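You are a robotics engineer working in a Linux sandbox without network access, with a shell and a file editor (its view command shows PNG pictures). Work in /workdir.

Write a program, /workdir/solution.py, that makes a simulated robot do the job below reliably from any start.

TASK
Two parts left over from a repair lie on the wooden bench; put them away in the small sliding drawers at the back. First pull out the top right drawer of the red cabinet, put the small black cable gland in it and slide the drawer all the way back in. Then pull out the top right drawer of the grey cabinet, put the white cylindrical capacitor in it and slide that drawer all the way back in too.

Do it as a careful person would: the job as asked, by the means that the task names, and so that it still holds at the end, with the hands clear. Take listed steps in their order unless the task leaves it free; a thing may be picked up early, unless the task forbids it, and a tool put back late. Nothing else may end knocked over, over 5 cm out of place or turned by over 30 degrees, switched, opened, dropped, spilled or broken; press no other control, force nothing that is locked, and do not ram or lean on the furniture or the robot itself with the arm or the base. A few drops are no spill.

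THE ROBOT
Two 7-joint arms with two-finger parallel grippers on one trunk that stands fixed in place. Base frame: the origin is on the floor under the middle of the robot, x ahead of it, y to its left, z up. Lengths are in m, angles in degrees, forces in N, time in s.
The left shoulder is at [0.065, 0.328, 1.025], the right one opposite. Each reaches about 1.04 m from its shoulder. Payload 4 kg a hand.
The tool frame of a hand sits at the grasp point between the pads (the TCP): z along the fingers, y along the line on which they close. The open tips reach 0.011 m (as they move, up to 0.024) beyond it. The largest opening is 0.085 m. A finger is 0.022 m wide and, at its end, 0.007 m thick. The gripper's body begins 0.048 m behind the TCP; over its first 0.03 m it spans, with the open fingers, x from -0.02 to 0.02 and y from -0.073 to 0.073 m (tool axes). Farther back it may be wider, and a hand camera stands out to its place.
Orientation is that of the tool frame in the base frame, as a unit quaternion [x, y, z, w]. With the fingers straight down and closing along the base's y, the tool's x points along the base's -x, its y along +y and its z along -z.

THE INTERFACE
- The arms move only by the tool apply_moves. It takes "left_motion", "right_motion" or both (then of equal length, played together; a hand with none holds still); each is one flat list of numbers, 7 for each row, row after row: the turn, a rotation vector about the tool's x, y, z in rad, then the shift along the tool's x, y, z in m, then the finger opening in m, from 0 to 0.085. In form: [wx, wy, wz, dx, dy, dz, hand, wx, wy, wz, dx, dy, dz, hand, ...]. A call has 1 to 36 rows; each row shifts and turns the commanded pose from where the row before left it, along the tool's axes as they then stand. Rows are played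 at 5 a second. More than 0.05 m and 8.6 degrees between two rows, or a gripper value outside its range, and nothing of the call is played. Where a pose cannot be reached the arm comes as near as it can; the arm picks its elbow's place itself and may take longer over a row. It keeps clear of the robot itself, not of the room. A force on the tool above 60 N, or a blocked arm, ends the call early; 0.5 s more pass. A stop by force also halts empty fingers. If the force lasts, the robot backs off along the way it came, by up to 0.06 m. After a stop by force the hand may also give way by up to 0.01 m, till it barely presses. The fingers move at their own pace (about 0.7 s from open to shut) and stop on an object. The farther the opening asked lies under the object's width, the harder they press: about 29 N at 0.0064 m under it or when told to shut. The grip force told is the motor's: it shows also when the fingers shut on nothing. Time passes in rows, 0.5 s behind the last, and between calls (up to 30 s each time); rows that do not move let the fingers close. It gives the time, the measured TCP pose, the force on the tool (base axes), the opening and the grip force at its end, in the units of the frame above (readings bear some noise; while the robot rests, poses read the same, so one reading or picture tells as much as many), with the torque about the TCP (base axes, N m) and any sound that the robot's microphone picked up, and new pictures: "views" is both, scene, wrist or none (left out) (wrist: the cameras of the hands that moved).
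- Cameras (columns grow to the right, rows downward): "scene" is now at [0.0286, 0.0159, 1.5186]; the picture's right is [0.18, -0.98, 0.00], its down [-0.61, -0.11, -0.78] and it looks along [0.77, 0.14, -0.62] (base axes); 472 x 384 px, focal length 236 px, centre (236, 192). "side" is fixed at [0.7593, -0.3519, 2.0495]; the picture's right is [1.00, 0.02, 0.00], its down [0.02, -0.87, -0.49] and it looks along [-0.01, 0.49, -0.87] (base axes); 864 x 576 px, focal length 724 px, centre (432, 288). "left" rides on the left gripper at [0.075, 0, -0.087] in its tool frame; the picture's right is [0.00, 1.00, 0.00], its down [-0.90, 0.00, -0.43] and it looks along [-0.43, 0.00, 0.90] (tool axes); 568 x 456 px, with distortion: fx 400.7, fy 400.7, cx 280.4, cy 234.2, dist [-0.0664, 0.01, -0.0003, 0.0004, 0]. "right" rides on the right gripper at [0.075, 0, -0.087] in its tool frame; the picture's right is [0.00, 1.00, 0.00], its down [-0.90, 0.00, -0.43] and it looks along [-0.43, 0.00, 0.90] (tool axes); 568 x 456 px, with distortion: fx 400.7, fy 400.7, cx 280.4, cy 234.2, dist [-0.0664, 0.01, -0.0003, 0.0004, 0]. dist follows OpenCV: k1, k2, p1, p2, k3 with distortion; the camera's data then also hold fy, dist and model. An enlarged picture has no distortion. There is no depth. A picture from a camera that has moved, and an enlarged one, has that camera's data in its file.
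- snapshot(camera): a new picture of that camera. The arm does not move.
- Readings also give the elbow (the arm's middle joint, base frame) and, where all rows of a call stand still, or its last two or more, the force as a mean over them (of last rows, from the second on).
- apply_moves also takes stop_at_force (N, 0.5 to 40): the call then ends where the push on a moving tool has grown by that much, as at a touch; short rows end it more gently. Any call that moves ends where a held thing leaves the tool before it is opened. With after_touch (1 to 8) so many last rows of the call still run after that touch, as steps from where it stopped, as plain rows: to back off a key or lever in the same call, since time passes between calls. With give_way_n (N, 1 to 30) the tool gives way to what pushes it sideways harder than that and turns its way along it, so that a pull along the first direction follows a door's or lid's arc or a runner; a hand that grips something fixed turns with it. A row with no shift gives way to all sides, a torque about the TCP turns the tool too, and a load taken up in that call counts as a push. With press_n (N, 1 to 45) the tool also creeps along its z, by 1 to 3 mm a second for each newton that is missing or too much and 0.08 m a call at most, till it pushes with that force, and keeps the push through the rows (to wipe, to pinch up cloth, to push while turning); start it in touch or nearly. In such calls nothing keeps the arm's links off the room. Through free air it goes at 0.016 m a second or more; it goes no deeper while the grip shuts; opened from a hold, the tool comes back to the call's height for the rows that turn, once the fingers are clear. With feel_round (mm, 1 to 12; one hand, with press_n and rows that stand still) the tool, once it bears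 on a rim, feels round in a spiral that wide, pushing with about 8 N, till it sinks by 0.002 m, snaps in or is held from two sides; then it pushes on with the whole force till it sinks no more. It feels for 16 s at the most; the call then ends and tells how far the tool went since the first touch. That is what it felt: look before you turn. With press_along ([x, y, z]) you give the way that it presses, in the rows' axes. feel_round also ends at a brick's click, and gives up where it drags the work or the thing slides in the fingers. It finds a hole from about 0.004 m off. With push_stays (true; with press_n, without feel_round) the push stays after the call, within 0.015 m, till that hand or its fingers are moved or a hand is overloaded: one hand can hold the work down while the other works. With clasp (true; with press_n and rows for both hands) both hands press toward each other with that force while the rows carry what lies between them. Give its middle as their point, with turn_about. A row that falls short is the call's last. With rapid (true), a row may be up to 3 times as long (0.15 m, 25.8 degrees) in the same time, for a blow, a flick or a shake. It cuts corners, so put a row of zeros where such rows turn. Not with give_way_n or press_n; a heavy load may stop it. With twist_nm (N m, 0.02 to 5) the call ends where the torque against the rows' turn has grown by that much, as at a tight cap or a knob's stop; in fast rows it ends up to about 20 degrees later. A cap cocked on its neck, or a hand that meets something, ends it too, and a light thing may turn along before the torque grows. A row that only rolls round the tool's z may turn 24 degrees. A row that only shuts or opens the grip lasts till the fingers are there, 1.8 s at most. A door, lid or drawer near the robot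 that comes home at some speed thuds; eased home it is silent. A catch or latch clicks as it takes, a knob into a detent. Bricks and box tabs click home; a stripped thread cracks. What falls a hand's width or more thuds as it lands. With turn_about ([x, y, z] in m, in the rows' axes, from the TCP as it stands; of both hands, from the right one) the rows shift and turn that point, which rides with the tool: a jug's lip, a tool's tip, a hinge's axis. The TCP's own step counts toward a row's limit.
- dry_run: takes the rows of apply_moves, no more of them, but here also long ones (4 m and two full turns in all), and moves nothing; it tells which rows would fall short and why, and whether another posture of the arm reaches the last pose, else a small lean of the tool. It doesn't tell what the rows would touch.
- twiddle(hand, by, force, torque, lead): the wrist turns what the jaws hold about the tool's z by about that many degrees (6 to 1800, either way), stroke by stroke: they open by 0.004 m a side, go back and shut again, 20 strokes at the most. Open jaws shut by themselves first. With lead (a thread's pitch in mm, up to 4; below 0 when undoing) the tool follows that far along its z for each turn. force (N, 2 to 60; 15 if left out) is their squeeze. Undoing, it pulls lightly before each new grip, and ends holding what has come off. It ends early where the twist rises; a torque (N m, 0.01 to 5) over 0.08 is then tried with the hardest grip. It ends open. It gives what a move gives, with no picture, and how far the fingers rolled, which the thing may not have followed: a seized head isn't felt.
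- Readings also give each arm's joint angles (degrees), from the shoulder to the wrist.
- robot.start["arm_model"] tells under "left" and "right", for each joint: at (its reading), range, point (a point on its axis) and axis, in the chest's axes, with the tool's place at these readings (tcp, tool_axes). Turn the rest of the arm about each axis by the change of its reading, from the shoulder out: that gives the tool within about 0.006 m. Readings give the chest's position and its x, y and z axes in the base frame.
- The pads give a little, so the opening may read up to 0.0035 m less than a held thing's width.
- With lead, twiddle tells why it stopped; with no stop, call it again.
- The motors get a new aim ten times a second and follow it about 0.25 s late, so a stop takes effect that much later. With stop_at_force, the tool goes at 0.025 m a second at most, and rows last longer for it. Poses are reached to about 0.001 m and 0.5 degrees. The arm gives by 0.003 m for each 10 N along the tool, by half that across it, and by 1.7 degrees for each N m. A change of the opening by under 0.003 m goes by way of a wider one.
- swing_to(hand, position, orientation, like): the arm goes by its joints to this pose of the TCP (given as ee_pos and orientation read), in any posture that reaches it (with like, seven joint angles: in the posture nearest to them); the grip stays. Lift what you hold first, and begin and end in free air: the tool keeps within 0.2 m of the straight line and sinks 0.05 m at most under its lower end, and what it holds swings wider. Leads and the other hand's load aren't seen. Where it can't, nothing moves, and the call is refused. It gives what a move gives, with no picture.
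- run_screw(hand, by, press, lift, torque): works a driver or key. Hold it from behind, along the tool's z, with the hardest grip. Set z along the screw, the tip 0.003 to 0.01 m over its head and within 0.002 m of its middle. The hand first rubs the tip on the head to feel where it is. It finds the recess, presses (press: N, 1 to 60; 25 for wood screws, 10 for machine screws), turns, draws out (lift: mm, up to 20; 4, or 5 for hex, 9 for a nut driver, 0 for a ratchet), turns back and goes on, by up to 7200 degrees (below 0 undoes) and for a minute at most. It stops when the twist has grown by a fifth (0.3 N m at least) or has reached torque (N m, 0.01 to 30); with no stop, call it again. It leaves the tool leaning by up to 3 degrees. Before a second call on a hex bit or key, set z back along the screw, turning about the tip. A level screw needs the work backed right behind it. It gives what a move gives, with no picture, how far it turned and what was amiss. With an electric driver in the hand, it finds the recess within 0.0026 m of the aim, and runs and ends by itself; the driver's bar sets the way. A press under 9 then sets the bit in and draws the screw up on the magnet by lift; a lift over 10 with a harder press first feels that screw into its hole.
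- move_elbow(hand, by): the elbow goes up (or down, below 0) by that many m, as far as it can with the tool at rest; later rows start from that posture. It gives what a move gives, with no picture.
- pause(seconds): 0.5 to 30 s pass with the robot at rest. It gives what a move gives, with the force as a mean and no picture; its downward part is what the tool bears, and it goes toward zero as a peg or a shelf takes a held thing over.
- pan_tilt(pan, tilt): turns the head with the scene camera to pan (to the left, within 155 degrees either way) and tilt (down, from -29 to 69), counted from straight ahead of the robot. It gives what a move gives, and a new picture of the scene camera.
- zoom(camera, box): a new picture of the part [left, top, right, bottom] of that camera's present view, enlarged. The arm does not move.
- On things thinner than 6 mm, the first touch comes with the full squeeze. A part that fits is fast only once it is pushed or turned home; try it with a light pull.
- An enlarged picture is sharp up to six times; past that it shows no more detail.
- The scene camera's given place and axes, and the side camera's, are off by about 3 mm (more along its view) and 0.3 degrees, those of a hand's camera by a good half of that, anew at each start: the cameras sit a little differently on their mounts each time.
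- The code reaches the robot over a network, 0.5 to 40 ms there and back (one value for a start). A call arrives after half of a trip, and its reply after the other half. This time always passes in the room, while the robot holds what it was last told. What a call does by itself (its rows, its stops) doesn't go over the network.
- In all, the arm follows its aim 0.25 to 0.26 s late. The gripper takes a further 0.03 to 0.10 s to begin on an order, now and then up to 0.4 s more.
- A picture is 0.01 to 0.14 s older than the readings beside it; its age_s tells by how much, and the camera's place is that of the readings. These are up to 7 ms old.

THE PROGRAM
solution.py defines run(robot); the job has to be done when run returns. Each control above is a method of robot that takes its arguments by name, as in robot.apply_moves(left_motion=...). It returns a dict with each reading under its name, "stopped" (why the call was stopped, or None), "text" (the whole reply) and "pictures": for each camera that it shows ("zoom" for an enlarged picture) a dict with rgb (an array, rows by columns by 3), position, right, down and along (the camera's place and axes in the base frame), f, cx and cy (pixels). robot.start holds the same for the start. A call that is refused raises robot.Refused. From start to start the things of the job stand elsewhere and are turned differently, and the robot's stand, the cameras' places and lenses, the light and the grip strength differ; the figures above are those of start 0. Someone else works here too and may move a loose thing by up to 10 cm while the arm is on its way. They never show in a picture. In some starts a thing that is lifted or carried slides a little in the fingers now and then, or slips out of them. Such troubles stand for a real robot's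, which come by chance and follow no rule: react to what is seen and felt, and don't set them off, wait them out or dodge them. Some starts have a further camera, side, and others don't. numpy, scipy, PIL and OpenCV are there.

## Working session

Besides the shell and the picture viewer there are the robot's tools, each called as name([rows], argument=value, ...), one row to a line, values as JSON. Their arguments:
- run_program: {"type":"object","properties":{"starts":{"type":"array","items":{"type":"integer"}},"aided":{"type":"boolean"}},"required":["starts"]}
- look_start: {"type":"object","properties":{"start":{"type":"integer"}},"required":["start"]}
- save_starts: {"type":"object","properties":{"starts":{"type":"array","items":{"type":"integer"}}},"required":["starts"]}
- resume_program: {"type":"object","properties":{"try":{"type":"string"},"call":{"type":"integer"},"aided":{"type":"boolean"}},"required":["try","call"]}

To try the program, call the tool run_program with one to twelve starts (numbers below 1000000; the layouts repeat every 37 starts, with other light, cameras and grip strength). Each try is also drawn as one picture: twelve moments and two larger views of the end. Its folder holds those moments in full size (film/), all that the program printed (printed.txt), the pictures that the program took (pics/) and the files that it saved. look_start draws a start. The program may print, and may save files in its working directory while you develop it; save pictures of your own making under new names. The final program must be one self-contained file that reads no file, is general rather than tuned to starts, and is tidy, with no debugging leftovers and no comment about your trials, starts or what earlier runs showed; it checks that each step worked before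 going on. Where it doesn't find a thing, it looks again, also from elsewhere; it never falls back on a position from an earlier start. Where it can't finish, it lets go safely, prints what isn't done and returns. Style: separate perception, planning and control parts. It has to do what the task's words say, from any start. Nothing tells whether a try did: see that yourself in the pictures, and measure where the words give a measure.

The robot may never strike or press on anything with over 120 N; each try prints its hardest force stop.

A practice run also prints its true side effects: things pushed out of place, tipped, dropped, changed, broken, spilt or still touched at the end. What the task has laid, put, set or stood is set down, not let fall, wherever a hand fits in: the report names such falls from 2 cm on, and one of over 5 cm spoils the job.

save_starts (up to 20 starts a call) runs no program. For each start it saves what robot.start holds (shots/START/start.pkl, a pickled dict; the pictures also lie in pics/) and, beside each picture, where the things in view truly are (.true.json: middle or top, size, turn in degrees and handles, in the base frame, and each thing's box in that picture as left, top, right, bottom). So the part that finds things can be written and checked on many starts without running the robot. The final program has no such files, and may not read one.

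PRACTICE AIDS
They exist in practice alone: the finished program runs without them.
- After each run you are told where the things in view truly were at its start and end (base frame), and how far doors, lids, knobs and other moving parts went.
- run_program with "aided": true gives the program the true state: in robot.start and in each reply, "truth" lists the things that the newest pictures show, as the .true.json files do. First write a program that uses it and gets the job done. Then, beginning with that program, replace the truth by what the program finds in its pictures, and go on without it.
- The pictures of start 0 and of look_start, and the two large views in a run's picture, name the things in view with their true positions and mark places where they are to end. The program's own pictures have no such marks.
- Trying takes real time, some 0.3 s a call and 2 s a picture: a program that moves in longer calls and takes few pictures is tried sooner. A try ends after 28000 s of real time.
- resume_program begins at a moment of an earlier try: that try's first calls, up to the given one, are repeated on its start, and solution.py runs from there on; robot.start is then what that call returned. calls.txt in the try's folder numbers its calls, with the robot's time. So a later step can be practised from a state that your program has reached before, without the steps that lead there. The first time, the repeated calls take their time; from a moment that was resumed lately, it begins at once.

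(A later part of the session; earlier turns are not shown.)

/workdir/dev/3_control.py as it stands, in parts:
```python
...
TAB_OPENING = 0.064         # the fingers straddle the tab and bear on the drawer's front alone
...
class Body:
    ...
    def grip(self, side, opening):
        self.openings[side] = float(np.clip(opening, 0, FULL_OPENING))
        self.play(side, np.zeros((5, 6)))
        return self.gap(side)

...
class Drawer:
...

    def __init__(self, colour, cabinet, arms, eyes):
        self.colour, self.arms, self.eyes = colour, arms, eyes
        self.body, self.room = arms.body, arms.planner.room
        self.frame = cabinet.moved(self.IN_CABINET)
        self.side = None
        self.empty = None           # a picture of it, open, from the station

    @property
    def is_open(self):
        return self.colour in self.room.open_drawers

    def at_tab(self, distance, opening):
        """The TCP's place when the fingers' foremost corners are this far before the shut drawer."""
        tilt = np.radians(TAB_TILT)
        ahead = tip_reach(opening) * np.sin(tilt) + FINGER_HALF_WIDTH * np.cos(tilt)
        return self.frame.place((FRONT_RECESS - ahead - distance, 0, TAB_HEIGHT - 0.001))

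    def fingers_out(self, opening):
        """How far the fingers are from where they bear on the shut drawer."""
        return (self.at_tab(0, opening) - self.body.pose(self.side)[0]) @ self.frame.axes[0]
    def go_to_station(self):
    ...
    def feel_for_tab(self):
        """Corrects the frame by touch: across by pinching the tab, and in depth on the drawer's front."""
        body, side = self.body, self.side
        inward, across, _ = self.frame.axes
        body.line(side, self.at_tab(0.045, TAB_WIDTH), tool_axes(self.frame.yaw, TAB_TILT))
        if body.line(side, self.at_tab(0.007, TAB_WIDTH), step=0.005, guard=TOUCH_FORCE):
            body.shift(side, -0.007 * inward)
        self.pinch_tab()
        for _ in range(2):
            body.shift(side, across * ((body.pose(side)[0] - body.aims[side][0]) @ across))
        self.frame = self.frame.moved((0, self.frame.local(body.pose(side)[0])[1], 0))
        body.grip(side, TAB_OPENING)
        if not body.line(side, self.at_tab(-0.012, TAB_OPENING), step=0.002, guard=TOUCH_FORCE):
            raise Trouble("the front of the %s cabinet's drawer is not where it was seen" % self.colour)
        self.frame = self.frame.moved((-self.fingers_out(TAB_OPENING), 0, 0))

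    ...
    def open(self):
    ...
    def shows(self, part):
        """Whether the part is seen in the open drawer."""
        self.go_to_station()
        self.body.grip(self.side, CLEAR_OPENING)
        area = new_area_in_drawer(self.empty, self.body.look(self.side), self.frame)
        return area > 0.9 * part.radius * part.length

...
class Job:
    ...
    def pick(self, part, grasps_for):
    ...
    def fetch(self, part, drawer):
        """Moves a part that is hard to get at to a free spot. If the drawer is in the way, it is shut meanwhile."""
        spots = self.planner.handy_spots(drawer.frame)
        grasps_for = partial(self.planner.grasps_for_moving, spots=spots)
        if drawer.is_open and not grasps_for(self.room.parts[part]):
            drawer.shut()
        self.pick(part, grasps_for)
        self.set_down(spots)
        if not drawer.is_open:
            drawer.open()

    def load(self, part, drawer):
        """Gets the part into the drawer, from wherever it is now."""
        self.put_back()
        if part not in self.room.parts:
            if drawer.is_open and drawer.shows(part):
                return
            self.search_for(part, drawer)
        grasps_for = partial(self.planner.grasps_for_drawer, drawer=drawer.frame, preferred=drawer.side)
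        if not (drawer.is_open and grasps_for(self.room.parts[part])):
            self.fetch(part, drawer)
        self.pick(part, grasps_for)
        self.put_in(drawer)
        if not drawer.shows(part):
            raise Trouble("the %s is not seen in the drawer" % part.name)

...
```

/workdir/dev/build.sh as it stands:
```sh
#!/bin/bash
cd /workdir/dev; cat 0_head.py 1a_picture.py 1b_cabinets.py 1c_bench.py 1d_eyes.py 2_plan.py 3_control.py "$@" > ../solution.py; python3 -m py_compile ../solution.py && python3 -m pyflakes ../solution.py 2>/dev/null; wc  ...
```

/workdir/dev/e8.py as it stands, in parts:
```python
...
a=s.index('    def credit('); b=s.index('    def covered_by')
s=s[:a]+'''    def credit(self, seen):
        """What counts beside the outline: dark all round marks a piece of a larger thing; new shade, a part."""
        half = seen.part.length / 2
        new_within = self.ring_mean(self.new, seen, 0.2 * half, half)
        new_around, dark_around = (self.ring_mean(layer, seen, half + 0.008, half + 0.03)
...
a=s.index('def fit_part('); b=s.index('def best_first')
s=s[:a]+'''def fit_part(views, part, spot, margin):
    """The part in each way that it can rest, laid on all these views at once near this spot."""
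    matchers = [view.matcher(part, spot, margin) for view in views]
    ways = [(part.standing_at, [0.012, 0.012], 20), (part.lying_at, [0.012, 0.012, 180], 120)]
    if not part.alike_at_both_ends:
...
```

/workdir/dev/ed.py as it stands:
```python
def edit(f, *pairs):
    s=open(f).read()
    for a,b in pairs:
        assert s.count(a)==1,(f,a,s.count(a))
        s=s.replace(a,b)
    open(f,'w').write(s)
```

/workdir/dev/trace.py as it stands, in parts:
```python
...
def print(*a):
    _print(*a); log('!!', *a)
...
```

run_program(starts=[8,15,18,19,20,21,23,24], aided=true)

```text
start 8: the program ran to its end; ended at 558 s after 235 calls; force stops 0; side effects: none; picture: runs/015_start8/film.png
truly, at the start (base frame, m): third top right small parts cabinet drawer middle [0.622, -0.842, 1.098], slid to 0.0 (shut 0.0, open 0.125); cable gland middle [0.4, -0.25, 0.867], turned 107.0 degrees; second top right small parts cabinet drawer middle [0.926, -0.538, 1.098], slid to 0.0 (shut 0.0, open 0.125); capacitor middle [0.441, -0.412, 0.881], turned 69.0 degrees; second top right small parts cabinet drawer inside top [0.927, -0.539, 1.081], turned -135.0 degrees; returned pump middle [0.202, -0.632, 0.99], turned -115.0 degrees; returned pump middle [0.079, -0.71, 0.99], turned -150.0 degrees; safety goggles middle [0.318, -0.813, 0.887], turned -125.0 degrees; oil can middle [0.128, -0.933, 0.943], turned -135.0 degrees
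truly, at the end (base frame, m): third top right small parts cabinet drawer middle [0.622, -0.842, 1.098], slid to -0.0 (shut 0.0, open 0.125); cable gland middle [0.608, -0.839, 1.09], turned -147.0 degrees; second top right small parts cabinet drawer middle [0.926, -0.538, 1.098], slid to -0.0 (shut 0.0, open 0.125); capacitor middle [0.928, -0.537, 1.096], turned 45.0 degrees; returned pump middle [0.079, -0.71, 0.99], turned -150.0 degrees; oil can middle [0.128, -0.933, 0.943], turned -135.0 degrees
truly, parts that move: third top right small parts cabinet drawer slides from 0 (shut) to 125 (open) mm: 0 at the start, 0 to 124.8 on the way, -0 at the end; second top right small parts cabinet drawer slides from 0 (shut) to 125 (open) mm: 0 at the start, 0 to 124.8 on the way, -0 at the end; fourth top third small parts cabinet drawer slides from 0 (shut) to 125 (open) mm: 0 at the start, 0 to 0 on the way, 0 at the end; fourth top second small parts cabinet drawer slides from 0 (shut) to 125 (open) mm: 0 at the start, 0 to 0 on the way, 0 at the end; fourth top right small parts cabinet drawer slides from 0 (shut) to 125 (open) mm: 0 at the start, 0 to 0 on the way, 0 at the end; fourth second right small parts cabinet drawer slides from 0 (shut) to 125 (open) mm: 0 at the start, 0 to 0 on the way, 0 at the end; fourth second third small parts cabinet drawer slides from 0 (shut) to 125 (open) mm: 0 at the start, 0 to 0 on the way, 0 at the end; fourth third right small parts cabinet drawer slides from 0 (shut) to 125 (open) mm: 0 at the start, 0 to 0 on the way, 0 at the end
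Trying again: the cable gland slipped out of the fingers.
Trying again: the capacitor slipped out of the fingers.
Both parts are put away, and both drawers are shut.

start 15: the program ran to its end; ended at 524 s after 222 calls; force stops 0; side effects: none; picture: runs/015_start15/film.png
truly, at the start (base frame, m): third top right small parts cabinet drawer middle [0.842, 0.551, 1.098], slid to 0.0 (shut 0.0, open 0.125); cable gland middle [0.368, 0.47, 0.867], turned -123.0 degrees; second top right small parts cabinet drawer middle [0.538, 0.855, 1.098], slid to 0.0 (shut 0.0, open 0.125); capacitor middle [0.516, 0.352, 0.881], turned -123.0 degrees; returned pump middle [0.632, 0.131, 0.99], turned -25.0 degrees
truly, at the end (base frame, m): third top right small parts cabinet drawer middle [0.842, 0.551, 1.098], slid to -0.0 (shut 0.0, open 0.125); cable gland middle [0.856, 0.536, 1.09], turned -48.0 degrees; second top right small parts cabinet drawer middle [0.538, 0.855, 1.098], slid to -0.0 (shut 0.0, open 0.125); capacitor middle [0.536, 0.865, 1.095], turned -46.0 degrees; second top right small parts cabinet drawer inside top [0.539, 0.856, 1.081], turned -45.0 degrees; top right small parts cabinet drawer middle [0.234, 1.159, 1.098], slid to 0.0 (shut 0.0, open 0.125); wire brush middle [-0.092, 0.827, 0.87], turned 40.0 degrees; cross screwdriver middle [-0.177, 0.884, 0.865], turned 50.0 degrees; top second small parts cabinet drawer middle [0.096, 1.296, 1.098], slid to 0.0 (shut 0.0, open 0.125); second top left small parts cabinet drawer middle [0.332, 1.061, 1.098], slid to 0.0 (shut 0.0, open 0.125); second right small parts cabinet drawer middle [0.234, 1.159, 1.025], slid to 0.0 (shut 0.0, open 0.125)
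truly, parts that move: third top right small parts cabinet drawer slides from 0 (shut) to 125 (open) mm: 0 at the start, 0 to 124.8 on the way, -0 at the end; second top right small parts cabinet drawer slides from 0 (shut) to 125 (open) mm: 0 at the start, 0 to 124.8 on the way, -0 at the end; third top left small parts cabinet drawer slides from 0 (shut) to 125 (open) mm: 0 at the start, 0 to 0 on the way, 0 at the end; third top second small parts cabinet drawer slides from 0 (shut) to 125 (open) mm: 0 at the start, 0 to 0 on the way, 0 at the end; third second left small parts cabinet drawer slides from 0 (shut) to 125 (open) mm: 0 at the start, 0 to 0 on the way, 0 at the end; second second right small parts cabinet drawer slides from 0 (shut) to 125 (open) mm: 0 at the start, 0 to 0 on the way, 0 at the end; third second second small parts cabinet drawer slides from 0 (shut) to 125 (open) mm: 0 at the start, 0 to 0 on the way, 0 at the end; second top third small parts cabinet drawer slides from 0 (shut) to 125 (open) mm: 0 at the start, 0 to 0 on the way, 0 at the end
Trying again: the cable gland slipped out of the fingers.
refused swing_to
Trying again: the capacitor slipped out of the fingers.
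Both parts are put away, and both drawers are shut.

start 18: the program ran to its end; ended at 614 s after 258 calls; force stops 0; side effects: none; picture: runs/015_start18/film.png
truly, at the start (base frame, m): third top right small parts cabinet drawer middle [0.842, 0.551, 1.098], slid to 0.0 (shut 0.0, open 0.125); cable gland middle [0.25, 0.33, 0.867], turned -123.0 degrees; third top right small parts cabinet drawer inside top [0.843, 0.552, 1.081], turned -45.0 degrees; second top right small parts cabinet drawer middle [0.538, 0.855, 1.098], slid to 0.0 (shut 0.0, open 0.125); capacitor middle [0.486, 0.249, 0.881], turned 179.0 degrees; returned pump middle [0.632, 0.131, 0.99], turned -25.0 degrees
truly, at the end (base frame, m): third top right small parts cabinet drawer middle [0.842, 0.551, 1.098], slid to -0.0 (shut 0.0, open 0.125); cable gland middle [0.865, 0.538, 1.09], turned -44.0 degrees; second top right small parts cabinet drawer middle [0.538, 0.855, 1.098], slid to -0.0 (shut 0.0, open 0.125); capacitor middle [0.531, 0.849, 1.096], turned -45.0 degrees; second top right small parts cabinet drawer inside top [0.539, 0.856, 1.081], turned -45.0 degrees; top right small parts cabinet drawer middle [0.234, 1.159, 1.098], slid to 0.0 (shut 0.0, open 0.125); wire brush middle [-0.092, 0.827, 0.87], turned 40.0 degrees; top third small parts cabinet drawer middle [0.165, 1.228, 1.098], slid to 0.0 (shut 0.0, open 0.125); top second small parts cabinet drawer middle [0.096, 1.296, 1.098], slid to 0.0 (shut 0.0, open 0.125); cross screwdriver middle [-0.177, 0.884, 0.865], turned 50.0 degrees; second top left small parts cabinet drawer middle [0.332, 1.061, 1.098], slid to 0.0 (shut 0.0, open 0.125); second right small parts cabinet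 drawer middle [0.234, 1.159, 1.025], slid to 0.0 (shut 0.0, open 0.125); second third small parts cabinet drawer middle [0.165, 1.228, 1.025], slid to 0.0 (shut 0.0, open 0.125)
truly, parts that move: third top right small parts cabinet drawer slides from 0 (shut) to 125 (open) mm: 0 at the start, 0 to 124.8 on the way, -0 at the end; second top right small parts cabinet drawer slides from 0 (shut) to 125 (open) mm: 0 at the start, 0 to 124.8 on the way, -0 at the end; third top left small parts cabinet drawer slides from 0 (shut) to 125 (open) mm: 0 at the start, 0 to 0 on the way, 0 at the end; third top second small parts cabinet drawer slides from 0 (shut) to 125 (open) mm: 0 at the start, 0 to 0 on the way, 0 at the end; third second left small parts cabinet drawer slides from 0 (shut) to 125 (open) mm: 0 at the start, 0 to 0 on the way, 0 at the end; third second second small parts cabinet drawer slides from 0 (shut) to 125 (open) mm: 0 at the start, 0 to 0 on the way, 0 at the end; second second right small parts cabinet drawer slides from 0 (shut) to 125 (open) mm: 0 at the start, 0 to 0 on the way, 0 at the end; second top third small parts cabinet drawer slides from 0 (shut) to 125 (open) mm: 0 at the start, 0 to 0 on the way, 0 at the end
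Trying again: the cable gland slipped out of the fingers.
Trying again: the capacitor slipped out of the fingers.
Trying again: the capacitor slipped out of the fingers.
Both parts are put away, and both drawers are shut.

start 19: the program ran to its end; ended at 615 s after 254 calls; force stops 0; side effects: none; picture: runs/015_start19/film.png
truly, at the start (base frame, m): third top right small parts cabinet drawer middle [0.877, 0.516, 1.098], slid to 0.0 (shut 0.0, open 0.125); cable gland middle [0.412, 0.448, 0.867], turned -95.0 degrees; second top right small parts cabinet drawer middle [0.573, 0.82, 1.098], slid to 0.0 (shut 0.0, open 0.125); capacitor middle [0.477, 0.255, 0.881], turned 77.0 degrees; returned pump middle [0.667, 0.096, 0.99], turned -25.0 degrees
truly, at the end (base frame, m): third top right small parts cabinet drawer middle [0.877, 0.516, 1.098], slid to -0.0 (shut 0.0, open 0.125); cable gland middle [0.878, 0.534, 1.09], turned 35.0 degrees; third top right small parts cabinet drawer inside top [0.878, 0.517, 1.081], turned -45.0 degrees; second top right small parts cabinet drawer middle [0.573, 0.82, 1.098], slid to -0.0 (shut 0.0, open 0.125); capacitor middle [0.566, 0.814, 1.096], turned 133.0 degrees; second top right small parts cabinet drawer inside top [0.574, 0.821, 1.081], turned -45.0 degrees; top third small parts cabinet drawer middle [0.2, 1.192, 1.098], slid to 0.0 (shut 0.0, open 0.125); top right small parts cabinet drawer middle [0.269, 1.124, 1.098], slid to 0.0 (shut 0.0, open 0.125); wire brush middle [-0.057, 0.792, 0.87], turned 40.0 degrees; top second small parts cabinet drawer middle [0.132, 1.261, 1.098], slid to 0.0 (shut 0.0, open 0.125); cross screwdriver middle [-0.141, 0.849, 0.865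], turned 50.0 degrees; second third small parts cabinet drawer middle [0.2, 1.192, 1.025], slid to 0.0 (shut 0.0, open 0.125); second right small parts cabinet drawer middle [0.269, 1.124, 1.025], slid to 0.0 (shut 0.0, open 0.125)
truly, parts that move: third top right small parts cabinet drawer slides from 0 (shut) to 125 (open) mm: 0 at the start, 0 to 124.8 on the way, -0 at the end; second top right small parts cabinet drawer slides from 0 (shut) to 125 (open) mm: 0 at the start, 0 to 124.8 on the way, -0 at the end; third top left small parts cabinet drawer slides from 0 (shut) to 125 (open) mm: 0 at the start, 0 to 0 on the way, 0 at the end; second top third small parts cabinet drawer slides from 0 (shut) to 125 (open) mm: 0 at the start, 0 to 0 on the way, 0 at the end; third top second small parts cabinet drawer slides from 0 (shut) to 125 (open) mm: 0 at the start, 0 to 0 on the way, 0 at the end; second second right small parts cabinet drawer slides from 0 (shut) to 125 (open) mm: 0 at the start, 0 to 0 on the way, 0 at the end; third second left small parts cabinet drawer slides from 0 (shut) to 125 (open) mm: 0 at the start, 0 to 0 on the way, 0 at the end; second top second small parts cabinet drawer slides from 0 (shut) to 125 (open) mm: 0 at the start, 0 to 0 on the way, 0 at the end
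Trying again: the cable gland slipped out of the fingers.
refused swing_to
Trying again: the capacitor slipped out of the fingers.
Both parts are put away, and both drawers are shut.

start 20: the program ran to its end; ended at 515 s after 216 calls; force stops 0; side effects: none; picture: runs/015_start20/film.png
truly, at the start (base frame, m): third top right small parts cabinet drawer middle [0.912, 0.551, 1.098], slid to 0.0 (shut 0.0, open 0.125); cable gland middle [0.372, 0.431, 0.867], turned -156.0 degrees; third top right small parts cabinet drawer inside top [0.914, 0.552, 1.081], turned -45.0 degrees; second top right small parts cabinet drawer middle [0.608, 0.855, 1.098], slid to 0.0 (shut 0.0, open 0.125); capacitor middle [0.673, 0.348, 0.881], turned 53.0 degrees; returned pump middle [0.702, 0.131, 0.99], turned -25.0 degrees
truly, at the end (base frame, m): third top right small parts cabinet drawer middle [0.912, 0.551, 1.098], slid to -0.0 (shut 0.0, open 0.125); cable gland middle [0.926, 0.561, 1.09], turned -133.0 degrees; third top right small parts cabinet drawer inside top [0.914, 0.552, 1.081], turned -45.0 degrees; second top right small parts cabinet drawer middle [0.608, 0.855, 1.098], slid to -0.0 (shut 0.0, open 0.125); capacitor middle [0.599, 0.86, 1.095], turned -45.0 degrees; second top right small parts cabinet drawer inside top [0.61, 0.856, 1.081], turned -45.0 degrees; wire brush middle [-0.021, 0.827, 0.87], turned 40.0 degrees; cross screwdriver middle [-0.106, 0.884, 0.865], turned 50.0 degrees; spanner middle [-0.177, 0.955, 0.854], turned 35.0 degrees
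truly, parts that move: third top right small parts cabinet drawer slides from 0 (shut) to 125 (open) mm: 0 at the start, 0 to 124.8 on the way, -0 at the end; second top right small parts cabinet drawer slides from 0 (shut) to 125 (open) mm: 0 at the start, 0 to 124.8 on the way, -0 at the end; second top third small parts cabinet drawer slides from 0 (shut) to 125 (open) mm: 0 at the start, 0 to 0 on the way, 0 at the end; second top second small parts cabinet drawer slides from 0 (shut) to 125 (open) mm: 0 at the start, 0 to 0 on the way, 0 at the end; second top left small parts cabinet drawer slides from 0 (shut) to 125 (open) mm: 0 at the start, 0 to 0 on the way, 0 at the end; second second third small parts cabinet drawer slides from 0 (shut) to 125 (open) mm: 0 at the start, 0 to 0 on the way, 0 at the end; second second second small parts cabinet drawer slides from 0 (shut) to 125 (open) mm: 0 at the start, 0 to 0 on the way, 0 at the end; second second right small parts cabinet drawer slides from 0 (shut) to 125 (open) mm: 0 at the start, 0 to 0 on the way, 0 at the end
Trying again: the cable gland slipped out of the fingers.
Trying again: the capacitor slipped out of the fingers.
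Both parts are put away, and both drawers are shut.

start 21: the program ran to its end; ended at 721 s after 303 calls; force stops 0; side effects: none; picture: runs/015_start21/film.png
truly, at the start (base frame, m): third top right small parts cabinet drawer middle [0.985, -0.255, 1.098], slid to 0.0 (shut 0.0, open 0.125); cable gland middle [0.649, 0.027, 0.867], turned -120.0 degrees; third top right small parts cabinet drawer inside top [0.987, -0.255, 1.081], turned -90.0 degrees; second top right small parts cabinet drawer middle [0.985, 0.175, 1.098], slid to 0.0 (shut 0.0, open 0.125); capacitor middle [0.699, -0.11, 0.881], turned -87.0 degrees; returned pump middle [0.54, -0.404, 0.99], turned -70.0 degrees; returned pump middle [0.508, -0.547, 0.99], turned -105.0 degrees; wire brush middle [0.52, 0.6, 0.87], turned -5.0 degrees; ear defenders middle [0.741, 0.35, 0.891], turned -90.0 degrees; safety goggles middle [0.75, -0.45, 0.887], turned -80.0 degrees
truly, at the end (base frame, m): third top right small parts cabinet drawer middle [0.985, -0.255, 1.098], slid to -0.0 (shut 0.0, open 0.125); cable gland middle [0.989, -0.267, 1.09], turned 62.0 degrees; third top right small parts cabinet drawer inside top [0.987, -0.255, 1.081], turned -90.0 degrees; second top right small parts cabinet drawer middle [0.985, 0.175, 1.098], slid to -0.0 (shut 0.0, open 0.125); capacitor middle [0.982, 0.157, 1.096], turned -88.0 degrees; second top right small parts cabinet drawer inside top [0.987, 0.175, 1.081], turned -90.0 degrees
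truly, parts that move: third top right small parts cabinet drawer slides from 0 (shut) to 125 (open) mm: 0 at the start, 0 to 124.8 on the way, -0 at the end; second top right small parts cabinet drawer slides from 0 (shut) to 125 (open) mm: 0 at the start, 0 to 124.8 on the way, -0 at the end; third top third small parts cabinet drawer slides from 0 (shut) to 125 (open) mm: 0 at the start, 0 to 0 on the way, 0 at the end; fourth top left small parts cabinet drawer slides from 0 (shut) to 125 (open) mm: 0 at the start, 0 to 0 on the way, 0 at the end; third second right small parts cabinet drawer slides from 0 (shut) to 125 (open) mm: 0 at the start, 0 to 0 on the way, 0 at the end; third second third small parts cabinet drawer slides from 0 (shut) to 125 (open) mm: 0 at the start, 0 to 0 on the way, 0 at the end; third top second small parts cabinet drawer slides from 0 (shut) to 125 (open) mm: 0 at the start, 0 to 0 on the way, 0 at the end; fourth second left small parts cabinet drawer slides from 0 (shut) to 125 (open) mm: 0 at the start, 0 to 0 on the way, 0 at the end
Trying again: the cable gland slipped out of the fingers.
Trying again: the capacitor slipped out of the fingers.
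Both parts are put away, and both drawers are shut.

start 23: the program ran to its end; ended at 554 s after 231 calls; force stops 0; side effects: none; picture: runs/015_start23/film.png
truly, at the start (base frame, m): third top right small parts cabinet drawer middle [0.622, -0.842, 1.098], slid to 0.0 (shut 0.0, open 0.125); cable gland middle [0.469, -0.238, 0.867], turned -132.0 degrees; third top right small parts cabinet drawer inside top [0.623, -0.843, 1.081], turned -135.0 degrees; second top right small parts cabinet drawer middle [0.926, -0.538, 1.098], slid to 0.0 (shut 0.0, open 0.125); capacitor middle [0.293, -0.438, 0.881], turned -148.0 degrees; second top right small parts cabinet drawer inside top [0.927, -0.539, 1.081], turned -135.0 degrees; returned pump middle [0.202, -0.632, 0.99], turned -115.0 degrees; returned pump middle [0.079, -0.71, 0.99], turned -150.0 degrees; safety goggles middle [0.318, -0.813, 0.887], turned -125.0 degrees; oil can middle [0.128, -0.933, 0.943], turned -135.0 degrees
truly, at the end (base frame, m): third top right small parts cabinet drawer middle [0.622, -0.842, 1.098], slid to -0.0 (shut 0.0, open 0.125); cable gland middle [0.61, -0.829, 1.098], turned -33.0 degrees; second top right small parts cabinet drawer middle [0.926, -0.538, 1.098], slid to -0.0 (shut 0.0, open 0.125); capacitor middle [0.924, -0.52, 1.096], turned 38.0 degrees; second top right small parts cabinet drawer inside top [0.927, -0.539, 1.081], turned -135.0 degrees; returned pump middle [0.079, -0.71, 0.99], turned -150.0 degrees; oil can middle [0.128, -0.933, 0.943], turned -135.0 degrees
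truly, parts that move: third top right small parts cabinet drawer slides from 0 (shut) to 125 (open) mm: 0 at the start, 0 to 124.8 on the way, -0 at the end; second top right small parts cabinet drawer slides from 0 (shut) to 125 (open) mm: 0 at the start, 0 to 124.8 on the way, -0 at the end; fourth top third small parts cabinet drawer slides from 0 (shut) to 125 (open) mm: 0 at the start, 0 to 0 on the way, 0 at the end; fourth top second small parts cabinet drawer slides from 0 (shut) to 125 (open) mm: 0 at the start, 0 to 0 on the way, 0 at the end; fourth top right small parts cabinet drawer slides from 0 (shut) to 125 (open) mm: 0 at the start, 0 to 0 on the way, 0 at the end; fourth second third small parts cabinet drawer slides from 0 (shut) to 125 (open) mm: 0 at the start, 0 to 0 on the way, 0 at the end; fourth second second small parts cabinet drawer slides from 0 (shut) to 125 (open) mm: 0 at the start, 0 to 0 on the way, 0 at the end; fourth second right small parts cabinet drawer slides from 0 (shut) to 125 (open) mm: 0 at the start, 0 to 0 on the way, 0 at the end
Trying again: the cable gland slipped out of the fingers.
refused swing_to
refused swing_to
Trying again: the capacitor slipped out of the fingers.
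Both parts are put away, and both drawers are shut.

start 24: the program ran to its end; ended at 740 s after 305 calls; force stops 0; side effects: none; picture: runs/015_start24/film.png
truly, at the start (base frame, m): third top right small parts cabinet drawer middle [0.835, -0.255, 1.098], slid to 0.0 (shut 0.0, open 0.125); cable gland middle [0.355, -0.035, 0.867], turned 115.0 degrees; third top right small parts cabinet drawer inside top [0.837, -0.255, 1.081], turned -90.0 degrees; second top right small parts cabinet drawer middle [0.835, 0.175, 1.098], slid to 0.0 (shut 0.0, open 0.125); capacitor middle [0.31, -0.175, 0.881], turned -98.0 degrees; second top right small parts cabinet drawer inside top [0.837, 0.175, 1.081], turned -90.0 degrees; returned pump middle [0.39, -0.404, 0.99], turned -70.0 degrees; returned pump middle [0.358, -0.547, 0.99], turned -105.0 degrees; ear defenders middle [0.63, 0.387, 0.891], turned -90.0 degrees; safety goggles middle [0.6, -0.45, 0.887], turned -80.0 degrees; wire brush middle [0.37, 0.6, 0.87], turned -5.0 degrees
truly, at the end (base frame, m): third top right small parts cabinet drawer middle [0.835, -0.255, 1.098], slid to -0.0 (shut 0.0, open 0.125); cable gland middle [0.834, -0.252, 1.09], turned 79.0 degrees; second top right small parts cabinet drawer middle [0.835, 0.175, 1.098], slid to -0.0 (shut 0.0, open 0.125); capacitor middle [0.827, 0.168, 1.096], turned -88.0 degrees; second top right small parts cabinet drawer inside top [0.837, 0.175, 1.081], turned -90.0 degrees
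truly, parts that move: third top right small parts cabinet drawer slides from 0 (shut) to 125 (open) mm: 0 at the start, 0 to 124.8 on the way, -0 at the end; second top right small parts cabinet drawer slides from 0 (shut) to 125 (open) mm: 0 at the start, 0 to 124.8 on the way, -0 at the end; fourth top third small parts cabinet drawer slides from 0 (shut) to 125 (open) mm: 0 at the start, 0 to 0 on the way, 0 at the end; fourth top right small parts cabinet drawer slides from 0 (shut) to 125 (open) mm: 0 at the start, 0 to 0 on the way, 0 at the end; fourth top second small parts cabinet drawer slides from 0 (shut) to 125 (open) mm: 0 at the start, 0 to 0 on the way, 0 at the end; fourth second third small parts cabinet drawer slides from 0 (shut) to 125 (open) mm: 0 at the start, 0 to 0 on the way, 0 at the end; fourth second right small parts cabinet drawer slides from 0 (shut) to 125 (open) mm: 0 at the start, 0 to 0 on the way, 0 at the end; fourth second second small parts cabinet drawer slides from 0 (shut) to 125 (open) mm: 0 at the start, 0 to 0 on the way, 0 at the end
Trying again: the fingers missed the cable gland.
Trying again: the cable gland slipped out of the fingers.
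Trying again: the capacitor slipped out of the fingers.
Both parts are put away, and both drawers are shut.
```

```bash
cd /workdir; cp -r runs/015_* data/; cat > dev/tr2.sh <<'E'
#!/bin/bash
grep -E '^!!|  > (best_first|hover_over|held|new_area)|TOUCH|STOP|heard|grip<pick.*gap 0.0[0-3]|REFUSED' /workdir/runs/$1/trace.txt | grep -vE 'line<(feel_for_tab|pull|shut).*TOUCH *$' | sed -E 's/ q \[[^]]*\]//; s/ +/ /g; s/\[ /[/g; s/([0-9]\.[0-9]{3})[0-9]/\1/g; s/cable gland/G/g; s/best_first/bf/; s/capacitor/C/g; s/\| [GC] mid.*//; s/ yaw -?[0-9.]+//' | cut -c1-150
E
chmod +x dev/tr2.sh; for i in 18 24 21; do echo == $i; dev/tr2.sh 015_start$i; done
```

```text
== 18
 > bf G mid [0.256 0.334 0.865] standing match 0.67 TRUE [0.25, 0.33, 0.867] tilt 0 
 > bf C mid [0.493 0.251 0.875] standing match 0.91 TRUE [0.486, 0.249, 0.881] tilt 0 
 > bf G mid [0.251 0.329 0.868] standing match 0.77 TRUE [0.25, 0.33, 0.867] tilt 0 
 > hover_over Grasp left az 150 tilt 45 [0.257 0.325 0.893]
51 127s grip<pick l [0.258 0.325 0.894] F [-0.2, -0.3, -0.5] gap 0.014 
55 135s grip<_dropping l [0.617 0.410 1.007] F [0.4, 0.3, 0.3] gap 0.060 ['heard: thud']
!! Trying again: the G slipped out of the fingers.
 > new_area_in_drawer 0.0000
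 > bf G mid [0.448 0.328 0.857] lying -153 match 2.25 TRUE [0.443, 0.327, 0.859] tilt 101 
 > bf C mid [0.492 0.251 0.875] standing match 0.91 TRUE [0.486, 0.249, 0.881] tilt 0 
 > bf G mid [0.442 0.325 0.860] lying -153 match 0.76 TRUE [0.443, 0.327, 0.859] tilt 101 
 > bf G mid [0.442 0.325 0.860] lying -154 match 0.72 TRUE [0.443, 0.327, 0.859] tilt 101 
 > hover_over Grasp left az 26 tilt 15 [0.451 0.329 0.880]
90 227s grip<pick l [0.449 0.330 0.881] F [0.1, 0.2, -0.6] gap 0.023 
96 242s line<put_in l [0.746 0.455 1.127] F [0.4, 0.7, -0.1] gap 0.023 TOUCH 
 > held: true [-13.973 0.055 19.392] tilt 121 planned [-13.984 0. 16.792] tilt 122
 > new_area_in_drawer 0.0001
109 267s line<shut l [0.775 0.483 1.113] F [-1.2, 0.0, 1.1] gap 0.064 TOUCH ['heard: click']
 > bf C mid [0.492 0.251 0.875] standing match 0.91 TRUE [0.486, 0.249, 0.881] tilt 0 
 > bf C mid [0.486 0.247 0.877] standing match 0.96 TRUE [0.486, 0.249, 0.881] tilt 0 
 > hover_over Grasp left az -90 tilt 5 [0.486 0.248 0.908]
152 362s grip<pick l [0.488 0.248 0.909] F [0.3, -0.2, 0.3] gap 0.029 
!! Trying again: the C slipped out of the fingers.
 > new_area_in_drawer 0.0000
 > bf C mid [-0.023 0.933 0.875] standing match 0.88 TRUE [0.555, 0.623, 0.865] tilt 90 
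 > bf 
 > bf C mid [0.550 0.621 0.865] lying 12 match 0.90 TRUE [0.555, 0.623, 0.865] tilt 90 
 > bf C mid [0.550 0.621 0.865] lying -169 match 0.89 TRUE [0.555, 0.623, 0.865] tilt 90 
 > hover_over Grasp left az 11 tilt 45 [0.53 0.617 0.881]
200 475s grip<pick l [0.528 0.617 0.881] F [0.1, 0.3, -0.1] gap 0.029 
202 481s swing<swing l [0.508 0.298 1.008] F [-0.5, 0.1, 0.2] gap 0.000 like d2 ['heard: thud']
!! Trying again: the C slipped out of the fingers.
 > new_area_in_drawer 0.0000
 > bf C mid [0.450 0.283 0.863] lying -3 match 0.93 TRUE [0.448, 0.281, 0.865] tilt 90 
 > bf C mid [0.444 0.280 0.865] lying 177 match 0.89 TRUE [0.448, 0.281, 0.865] tilt 90 
 > bf C mid [0.445 0.280 0.865] lying 178 match 0.88 TRUE [0.448, 0.281, 0.865] tilt 90 
 > hover_over Grasp left az 358 tilt 5 [0.457 0.279 0.882]
234 564s grip<pick l [0.456 0.280 0.882] F [0.4, 0.6, 1.4] gap 0.029 
240 579s line<put_in l [0.442 0.759 1.130] F [0.0, -1.1, 0.3] gap 0.029 TOUCH 
 > held: true [-11.159 -0.414 16.355] tilt 55 planned [-13.950 0. 15.705] tilt 120
 > new_area_in_drawer 0.0017
253 604s line<shut l [0.470 0.788 1.113] F [-0.7, -0.7, 1.1] gap 0.064 TOUCH ['heard: click']
!! Both parts are put away, and both drawers are shut.
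== 24
 > bf G mid [0.356 -0.032 0.862] standing match 0.65 TRUE [0.355, -0.035, 0.867] tilt 0 
 > bf C mid [0.309 -0.173 0.872] standing match 0.96 TRUE [0.31, -0.175, 0.881] tilt 0 
 > bf G mid [0.354 -0.034 0.865] standing match 0.76 TRUE [0.355, -0.035, 0.867] tilt 0 
 > hover_over Grasp right az 0 tilt 25 [0.351 -0.034 0.891]
!! Trying again: the fingers missed the G.
 > new_area_in_drawer 0.0000
 > bf G mid [0.408 -0.066 0.854] lying -6 match 2.19 TRUE [0.41, -0.069, 0.867] tilt 0 
 > bf C mid [0.309 -0.173 0.872] standing match 0.96 TRUE [0.31, -0.175, 0.881] tilt 0 
 > bf G mid [0.412 -0.067 0.865] standing match 0.65 TRUE [0.41, -0.069, 0.867] tilt 0 
 > bf G mid [0.410 -0.069 0.865] standing match 0.77 TRUE [0.41, -0.069, 0.867] tilt 0 
 > hover_over Grasp right az 75 tilt 25 [0.409 -0.072 0.891]
98 248s grip<pick r [0.409 -0.073 0.890] F [-1.0, -0.1, 0.6] gap 0.014 
103 259s grip<_dropping r [0.687 -0.039 0.981] F [0.4, -0.3, 0.1] gap 0.060 ['heard: thud']
!! Trying again: the G slipped out of the fingers.
 > new_area_in_drawer 0.0000
 > bf G mid [0.665 0.060 0.854] lying -35 match 1.73 TRUE [0.664, 0.057, 0.859] tilt 101 
 > bf C mid [0.309 -0.174 0.872] standing match 0.96 TRUE [0.31, -0.175, 0.881] tilt 0 
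 > bf G mid [0.663 0.057 0.857 ] lying -43 match 0.74 TRUE [0.664, 0.057, 0.859] tilt 101 
 > bf G mid [0.665 0.055 0.857 ] lying -43 match 0.67 TRUE [0.664, 0.057, 0.859] tilt 101 
 > hover_over Grasp right az -43 tilt 55 [0.650 0.070 0.874]
150 382s grip<pick r [0.650 0.070 0.874] F [0.1, 0.0, -0.4] gap 0.023 
156 399s line<put_in r [0.7 -0.255 1.127] F [0.0, 0.9, 0.6] gap 0.023 TOUCH 
 > held: true [-1.059 -0.213 25.219] tilt 121 planned [-1.702 -0. 27.493] tilt 122
 > new_area_in_drawer 0.0009
169 424s line<shut r [0.740 -0.255 1.110] F [-1.6, -0.3, 0.0] gap 0.064 TOUCH ['heard: click']
 > bf C mid [0.309 -0.173 0.872] standing match 0.96 TRUE [0.31, -0.175, 0.881] tilt 0 
 > bf C mid [0.309 -0.173 0.878] standing match 0.92 TRUE [0.31, -0.175, 0.881] tilt 0 
 > hover_over Grasp left az 60 tilt -15 [0.310 -0.172 0.909]
216 519s grip<pick l [0.310 -0.172 0.910] F [0.7, -0.1, 0.7] gap 0.03 
221 531s grip<_dropping l [0.608 0.200 1.011] F [0.0, 0.6, 0.2] gap 0.060 ['heard: thud']
!! Trying again: the C slipped out of the fingers.
 > new_area_in_drawer 0.0000
 > bf C mid [0.662 0.236 0.872] standing match 0.93 TRUE [0.659, 0.231, 0.881] tilt 0 
 > bf C mid [0.657 0.231 0.878] standing match 0.93 TRUE [0.659, 0.231, 0.881] tilt 0 
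 > bf C mid [0.656 0.230 0.878] standing match 0.93 TRUE [0.659, 0.231, 0.881] tilt 0 
 > hover_over Grasp right az 0 tilt 55 [0.646 0.230 0.907]
260 642s grip<pick r [0.645 0.231 0.907] F [-0.4, 0.2, 0.0] gap 0.029 
264 652s line<set_down r [0.501 0.078 0.906] F [-0.2, 0.0, -0.3] gap 0.029 TOUCH 
 > held: true [-11.899 -0.297 25.881] tilt 0 planned [-17.468 0. 24.868] tilt 0
 > bf C mid [0.515 0.072 0.878] standing match 0.93 TRUE [0.514, 0.072, 0.881] tilt 0 
 > hover_over Grasp left az -75 tilt -15 [0.515 0.071 0.909]
282 690s grip<pick l [0.516 0.071 0.909] F [-1.0, 0.1, 0.1] gap 0.030 
287 704s line<put_in l [0.685 0.173 1.131] F [-0.9, -0.5, 1.2] gap 0.030 TOUCH 
 > held: true [5.402 -0.124 27.34 ] tilt 50 planned [6.623 -0. 30.361] tilt 50
 > new_area_in_drawer 0.0028
300 729s line<shut l [0.740 0.173 1.114] F [-0.2, -0.9, 0.2] gap 0.064 TOUCH ['heard: click']
!! Both parts are put away, and both drawers are shut.
== 21
 > bf G mid [0.655 0.022 0.876 ] standing match 0.48 TRUE [0.649, 0.027, 0.867] tilt 0 
 > bf C mid [0.702 -0.115 0.886 ] standing match 0.94 TRUE [0.699, -0.11, 0.881] tilt 0 
 > bf G mid [0.646 0.027 0.87 ] standing match 0.80 TRUE [0.649, 0.027, 0.867] tilt 0 
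 > hover_over Grasp right az 30 tilt 35 [0.641 0.024 0.895]
51 127s grip<pick r [0.642 0.024 0.896] F [0.2, 0.6, 2.1] gap 0.013 
55 136s grip<_dropping r [0.770 -0.101 1.023] F [-0.2, -0.5, 0.7] gap 0.060 ['heard: thud']
!! Trying again: the G slipped out of the fingers.
 > new_area_in_drawer 0.0000
 > bf G mid [0.911 0.917 0.867] lying -87 match 0.59 TRUE [0.72, -0.107, 0.859] tilt 101
 > bf C mid [0.681 -0.116 0.886 ] standing match 0.87 TRUE [0.678, -0.111, 0.881] tilt 0 
 > bf 
90 237s line<shut r [0.890 -0.255 1.115] F [-0.2, -0.4, 0.0] gap 0.064 TOUCH ['heard: click']
 > bf G mid [0.911 0.916 0.867] lying -88 match 0.59 TRUE [0.72, -0.107, 0.859] tilt 101
 > bf C mid [0.682 -0.116 0.886 ] standing match 0.87 TRUE [0.678, -0.111, 0.881] tilt 0 
 > bf 
 > bf G mid [0.721 -0.102 0.861] lying 108 match 0.64 TRUE [0.72, -0.107, 0.859] tilt 101 
 > bf G mid [0.718 -0.103 0.861] lying 111 match 0.64 TRUE [0.72, -0.107, 0.859] tilt 101 
 > bf G mid [0.717 -0.104 0.861] lying 107 match 0.74 TRUE [0.72, -0.107, 0.859] tilt 101 
 > hover_over Grasp right az 11 tilt 15 [0.717 -0.108 0.880]
138 378s grip<pick r [0.717 -0.108 0.880] F [-0.1, 0.5, -0.7] gap 0.036 
143 391s line<set_down r [0.576 -0.255 0.88 ] F [-0.9, 0.8, -0.4] gap 0.035 TOUCH 
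 > held: true [-1.714 0.060 20.255] tilt 98 planned [-3.581 -3.894 18.073] tilt 102
 > bf G mid [0.583 -0.253 0.861] lying 64 match 0.74 TRUE [0.581, -0.256, 0.859] tilt 102 
 > hover_over Grasp right az 244 tilt 25 [0.579 -0.260 0.881]
175 449s grip<pick r [0.579 -0.261 0.881] F [-0.7, 0.7, 0.4] gap 0.023 
182 469s line<put_in r [0.850 -0.255 1.129] F [-0.5, -0.8, 1.1] gap 0.023 TOUCH 
 > held: true [-14.449 0.441 18.162] tilt 116 planned [-15.718 -0. 14.893] tilt 117
 > new_area_in_drawer 0.0003
195 493s line<shut r [0.890 -0.254 1.115] F [-1.1, 0.0, -0.1] gap 0.064 TOUCH ['heard: click']
 > bf C mid [0.682 -0.117 0.886 ] standing match 0.95 TRUE [0.678, -0.111, 0.881] tilt 0 
 > bf C mid [0.679 -0.110 0.877] standing match 0.95 TRUE [0.678, -0.111, 0.881] tilt 0 
 > hover_over Grasp left az -15 tilt 25 [0.676 -0.109 0.909 ]
238 578s grip<pick l [0.677 -0.109 0.909] F [0.2, 0.0, 0.1] gap 0.029 
!! Trying again: the C slipped out of the fingers.
 > new_area_in_drawer 0.0000
 > bf C mid [0.745 0.154 0.873] lying 39 match 0.94 TRUE [0.738, 0.157, 0.865] tilt 90 
 > bf C mid [0.741 0.160 0.865] lying 40 match 0.96 TRUE [0.738, 0.157, 0.865] tilt 90 
 > bf C mid [0.741 0.160 0.865] lying 40 match 0.97 TRUE [0.738, 0.157, 0.865] tilt 90 
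 > hover_over Grasp left az 40 tilt 55 [0.723 0.145 0.88 ]
278 667s grip<pick l [0.723 0.144 0.880] F [0.4, 0.5, -0.2] gap 0.029 
284 683s line<put_in l [0.837 0.174 1.132] F [0.1, 0.2, 1.2] gap 0.029 TOUCH 
 > held: true [-1.141 -0.356 24.750] tilt 80 planned [1.456 0. 27.487] tilt 100
 > new_area_in_drawer 0.0028
297 708s line<shut l [0.889 0.175 1.113] F [-1.1, 0.9, 0.4] gap 0.064 TOUCH ['heard: click']
!! Both parts are put away, and both drawers are shut.
```

```bash
cd /workdir/dev; grep -h new_area ../runs/015_*/trace.txt | awk '{printf "%d ", $3*1e6}'; echo; cat > e10.py <<'E'
from ed import edit
edit('3_control.py',
('''        self.empty = None           # a picture of it, open, from the station
''','''        self.empty = None           # a picture of it from the station, kept while it is right out
'''),
('''    def at_tab(self''','''    @property
    def is_right_out(self):
        return self.empty is not None

    def at_tab(self'''),
('''        body, side = self.body, self.side
        self.go_to_station()
        body.grip(side, TAB_OPENING + 0.004)
''','''        body, side = self.body, self.side
        self.go_to_station()
        self.empty = None
        body.grip(side, TAB_OPENING + 0.004)
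'''),
('''        if not drawer.is_open:
            drawer.open()
''','''        if not drawer.is_right_out:
            drawer.open()
'''),
("if drawer.is_open and drawer.shows(part):","if drawer.is_right_out and drawer.shows(part):"),
("if not (drawer.is_open and grasps_for(self.room.parts[part])):\n            self.fetch","if not (drawer.is_right_out and grasps_for(self.room.parts[part])):\n            self.fetch"))
E
python3 e10.py; ./build.sh; cd ..; awk 'length>120{print FILENAME": "FNR": "length}' solution.py; cat > dev/unused.py <<'E'
import ast,re,collections
s=open('/workdir/solution.py').read(); t=ast.parse(s); words=collections.Counter(re.findall(r'\w+',s))
names=set()
for n in ast.walk(t):
    if isinstance(n,(ast.FunctionDef,ast.ClassDef)): names.add(n.name)
    elif isinstance(n,ast.Name) and isinstance(n.ctx,ast.Store): names.add(n.id)
    elif isinstance(n,ast.Attribute) and isinstance(n.ctx,ast.Store): names.add(n.attr)
    elif isinstance(n,ast.alias): names.add(n.asname or n.name)
    elif isinstance(n,ast.arg): names.add(n.arg)
print('once:',[n for n in names if words[n]<2])
for f in ast.walk(t):
    if isinstance(f,ast.FunctionDef):
        st={n.id for n in ast.walk(f) if isinstance(n,ast.Name) and isinstance(n.ctx,ast.Store)}|{a.arg for a in f.args.args}
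        ld={n.id for n in ast.walk(f) if isinstance(n,ast.Name) and isinstance(n.ctx,ast.Load)}
        if st-ld-{'_'}: print(f.name,st-ld-{'_'})
import builtins
print('undefined:',{n.id for n in ast.walk(t) if isinstance(n,ast.Name) and isinstance(n.ctx,ast.Load)}-names-set(dir(builtins))-{'trouble','refusal'})
E
python3 dev/unused.py; dev/build.sh trace.py
```

```text
230 960 20 2570 0 910 0 0 1770 0 990 0 2440 0 790 0 1940 0 930 0 2480 0 810 0 2250 0 0 990 0 2380 0 730 0 1940 
1645 ../solution.py
once: ['run']
undefined: set()
1711 ../solution.py
```

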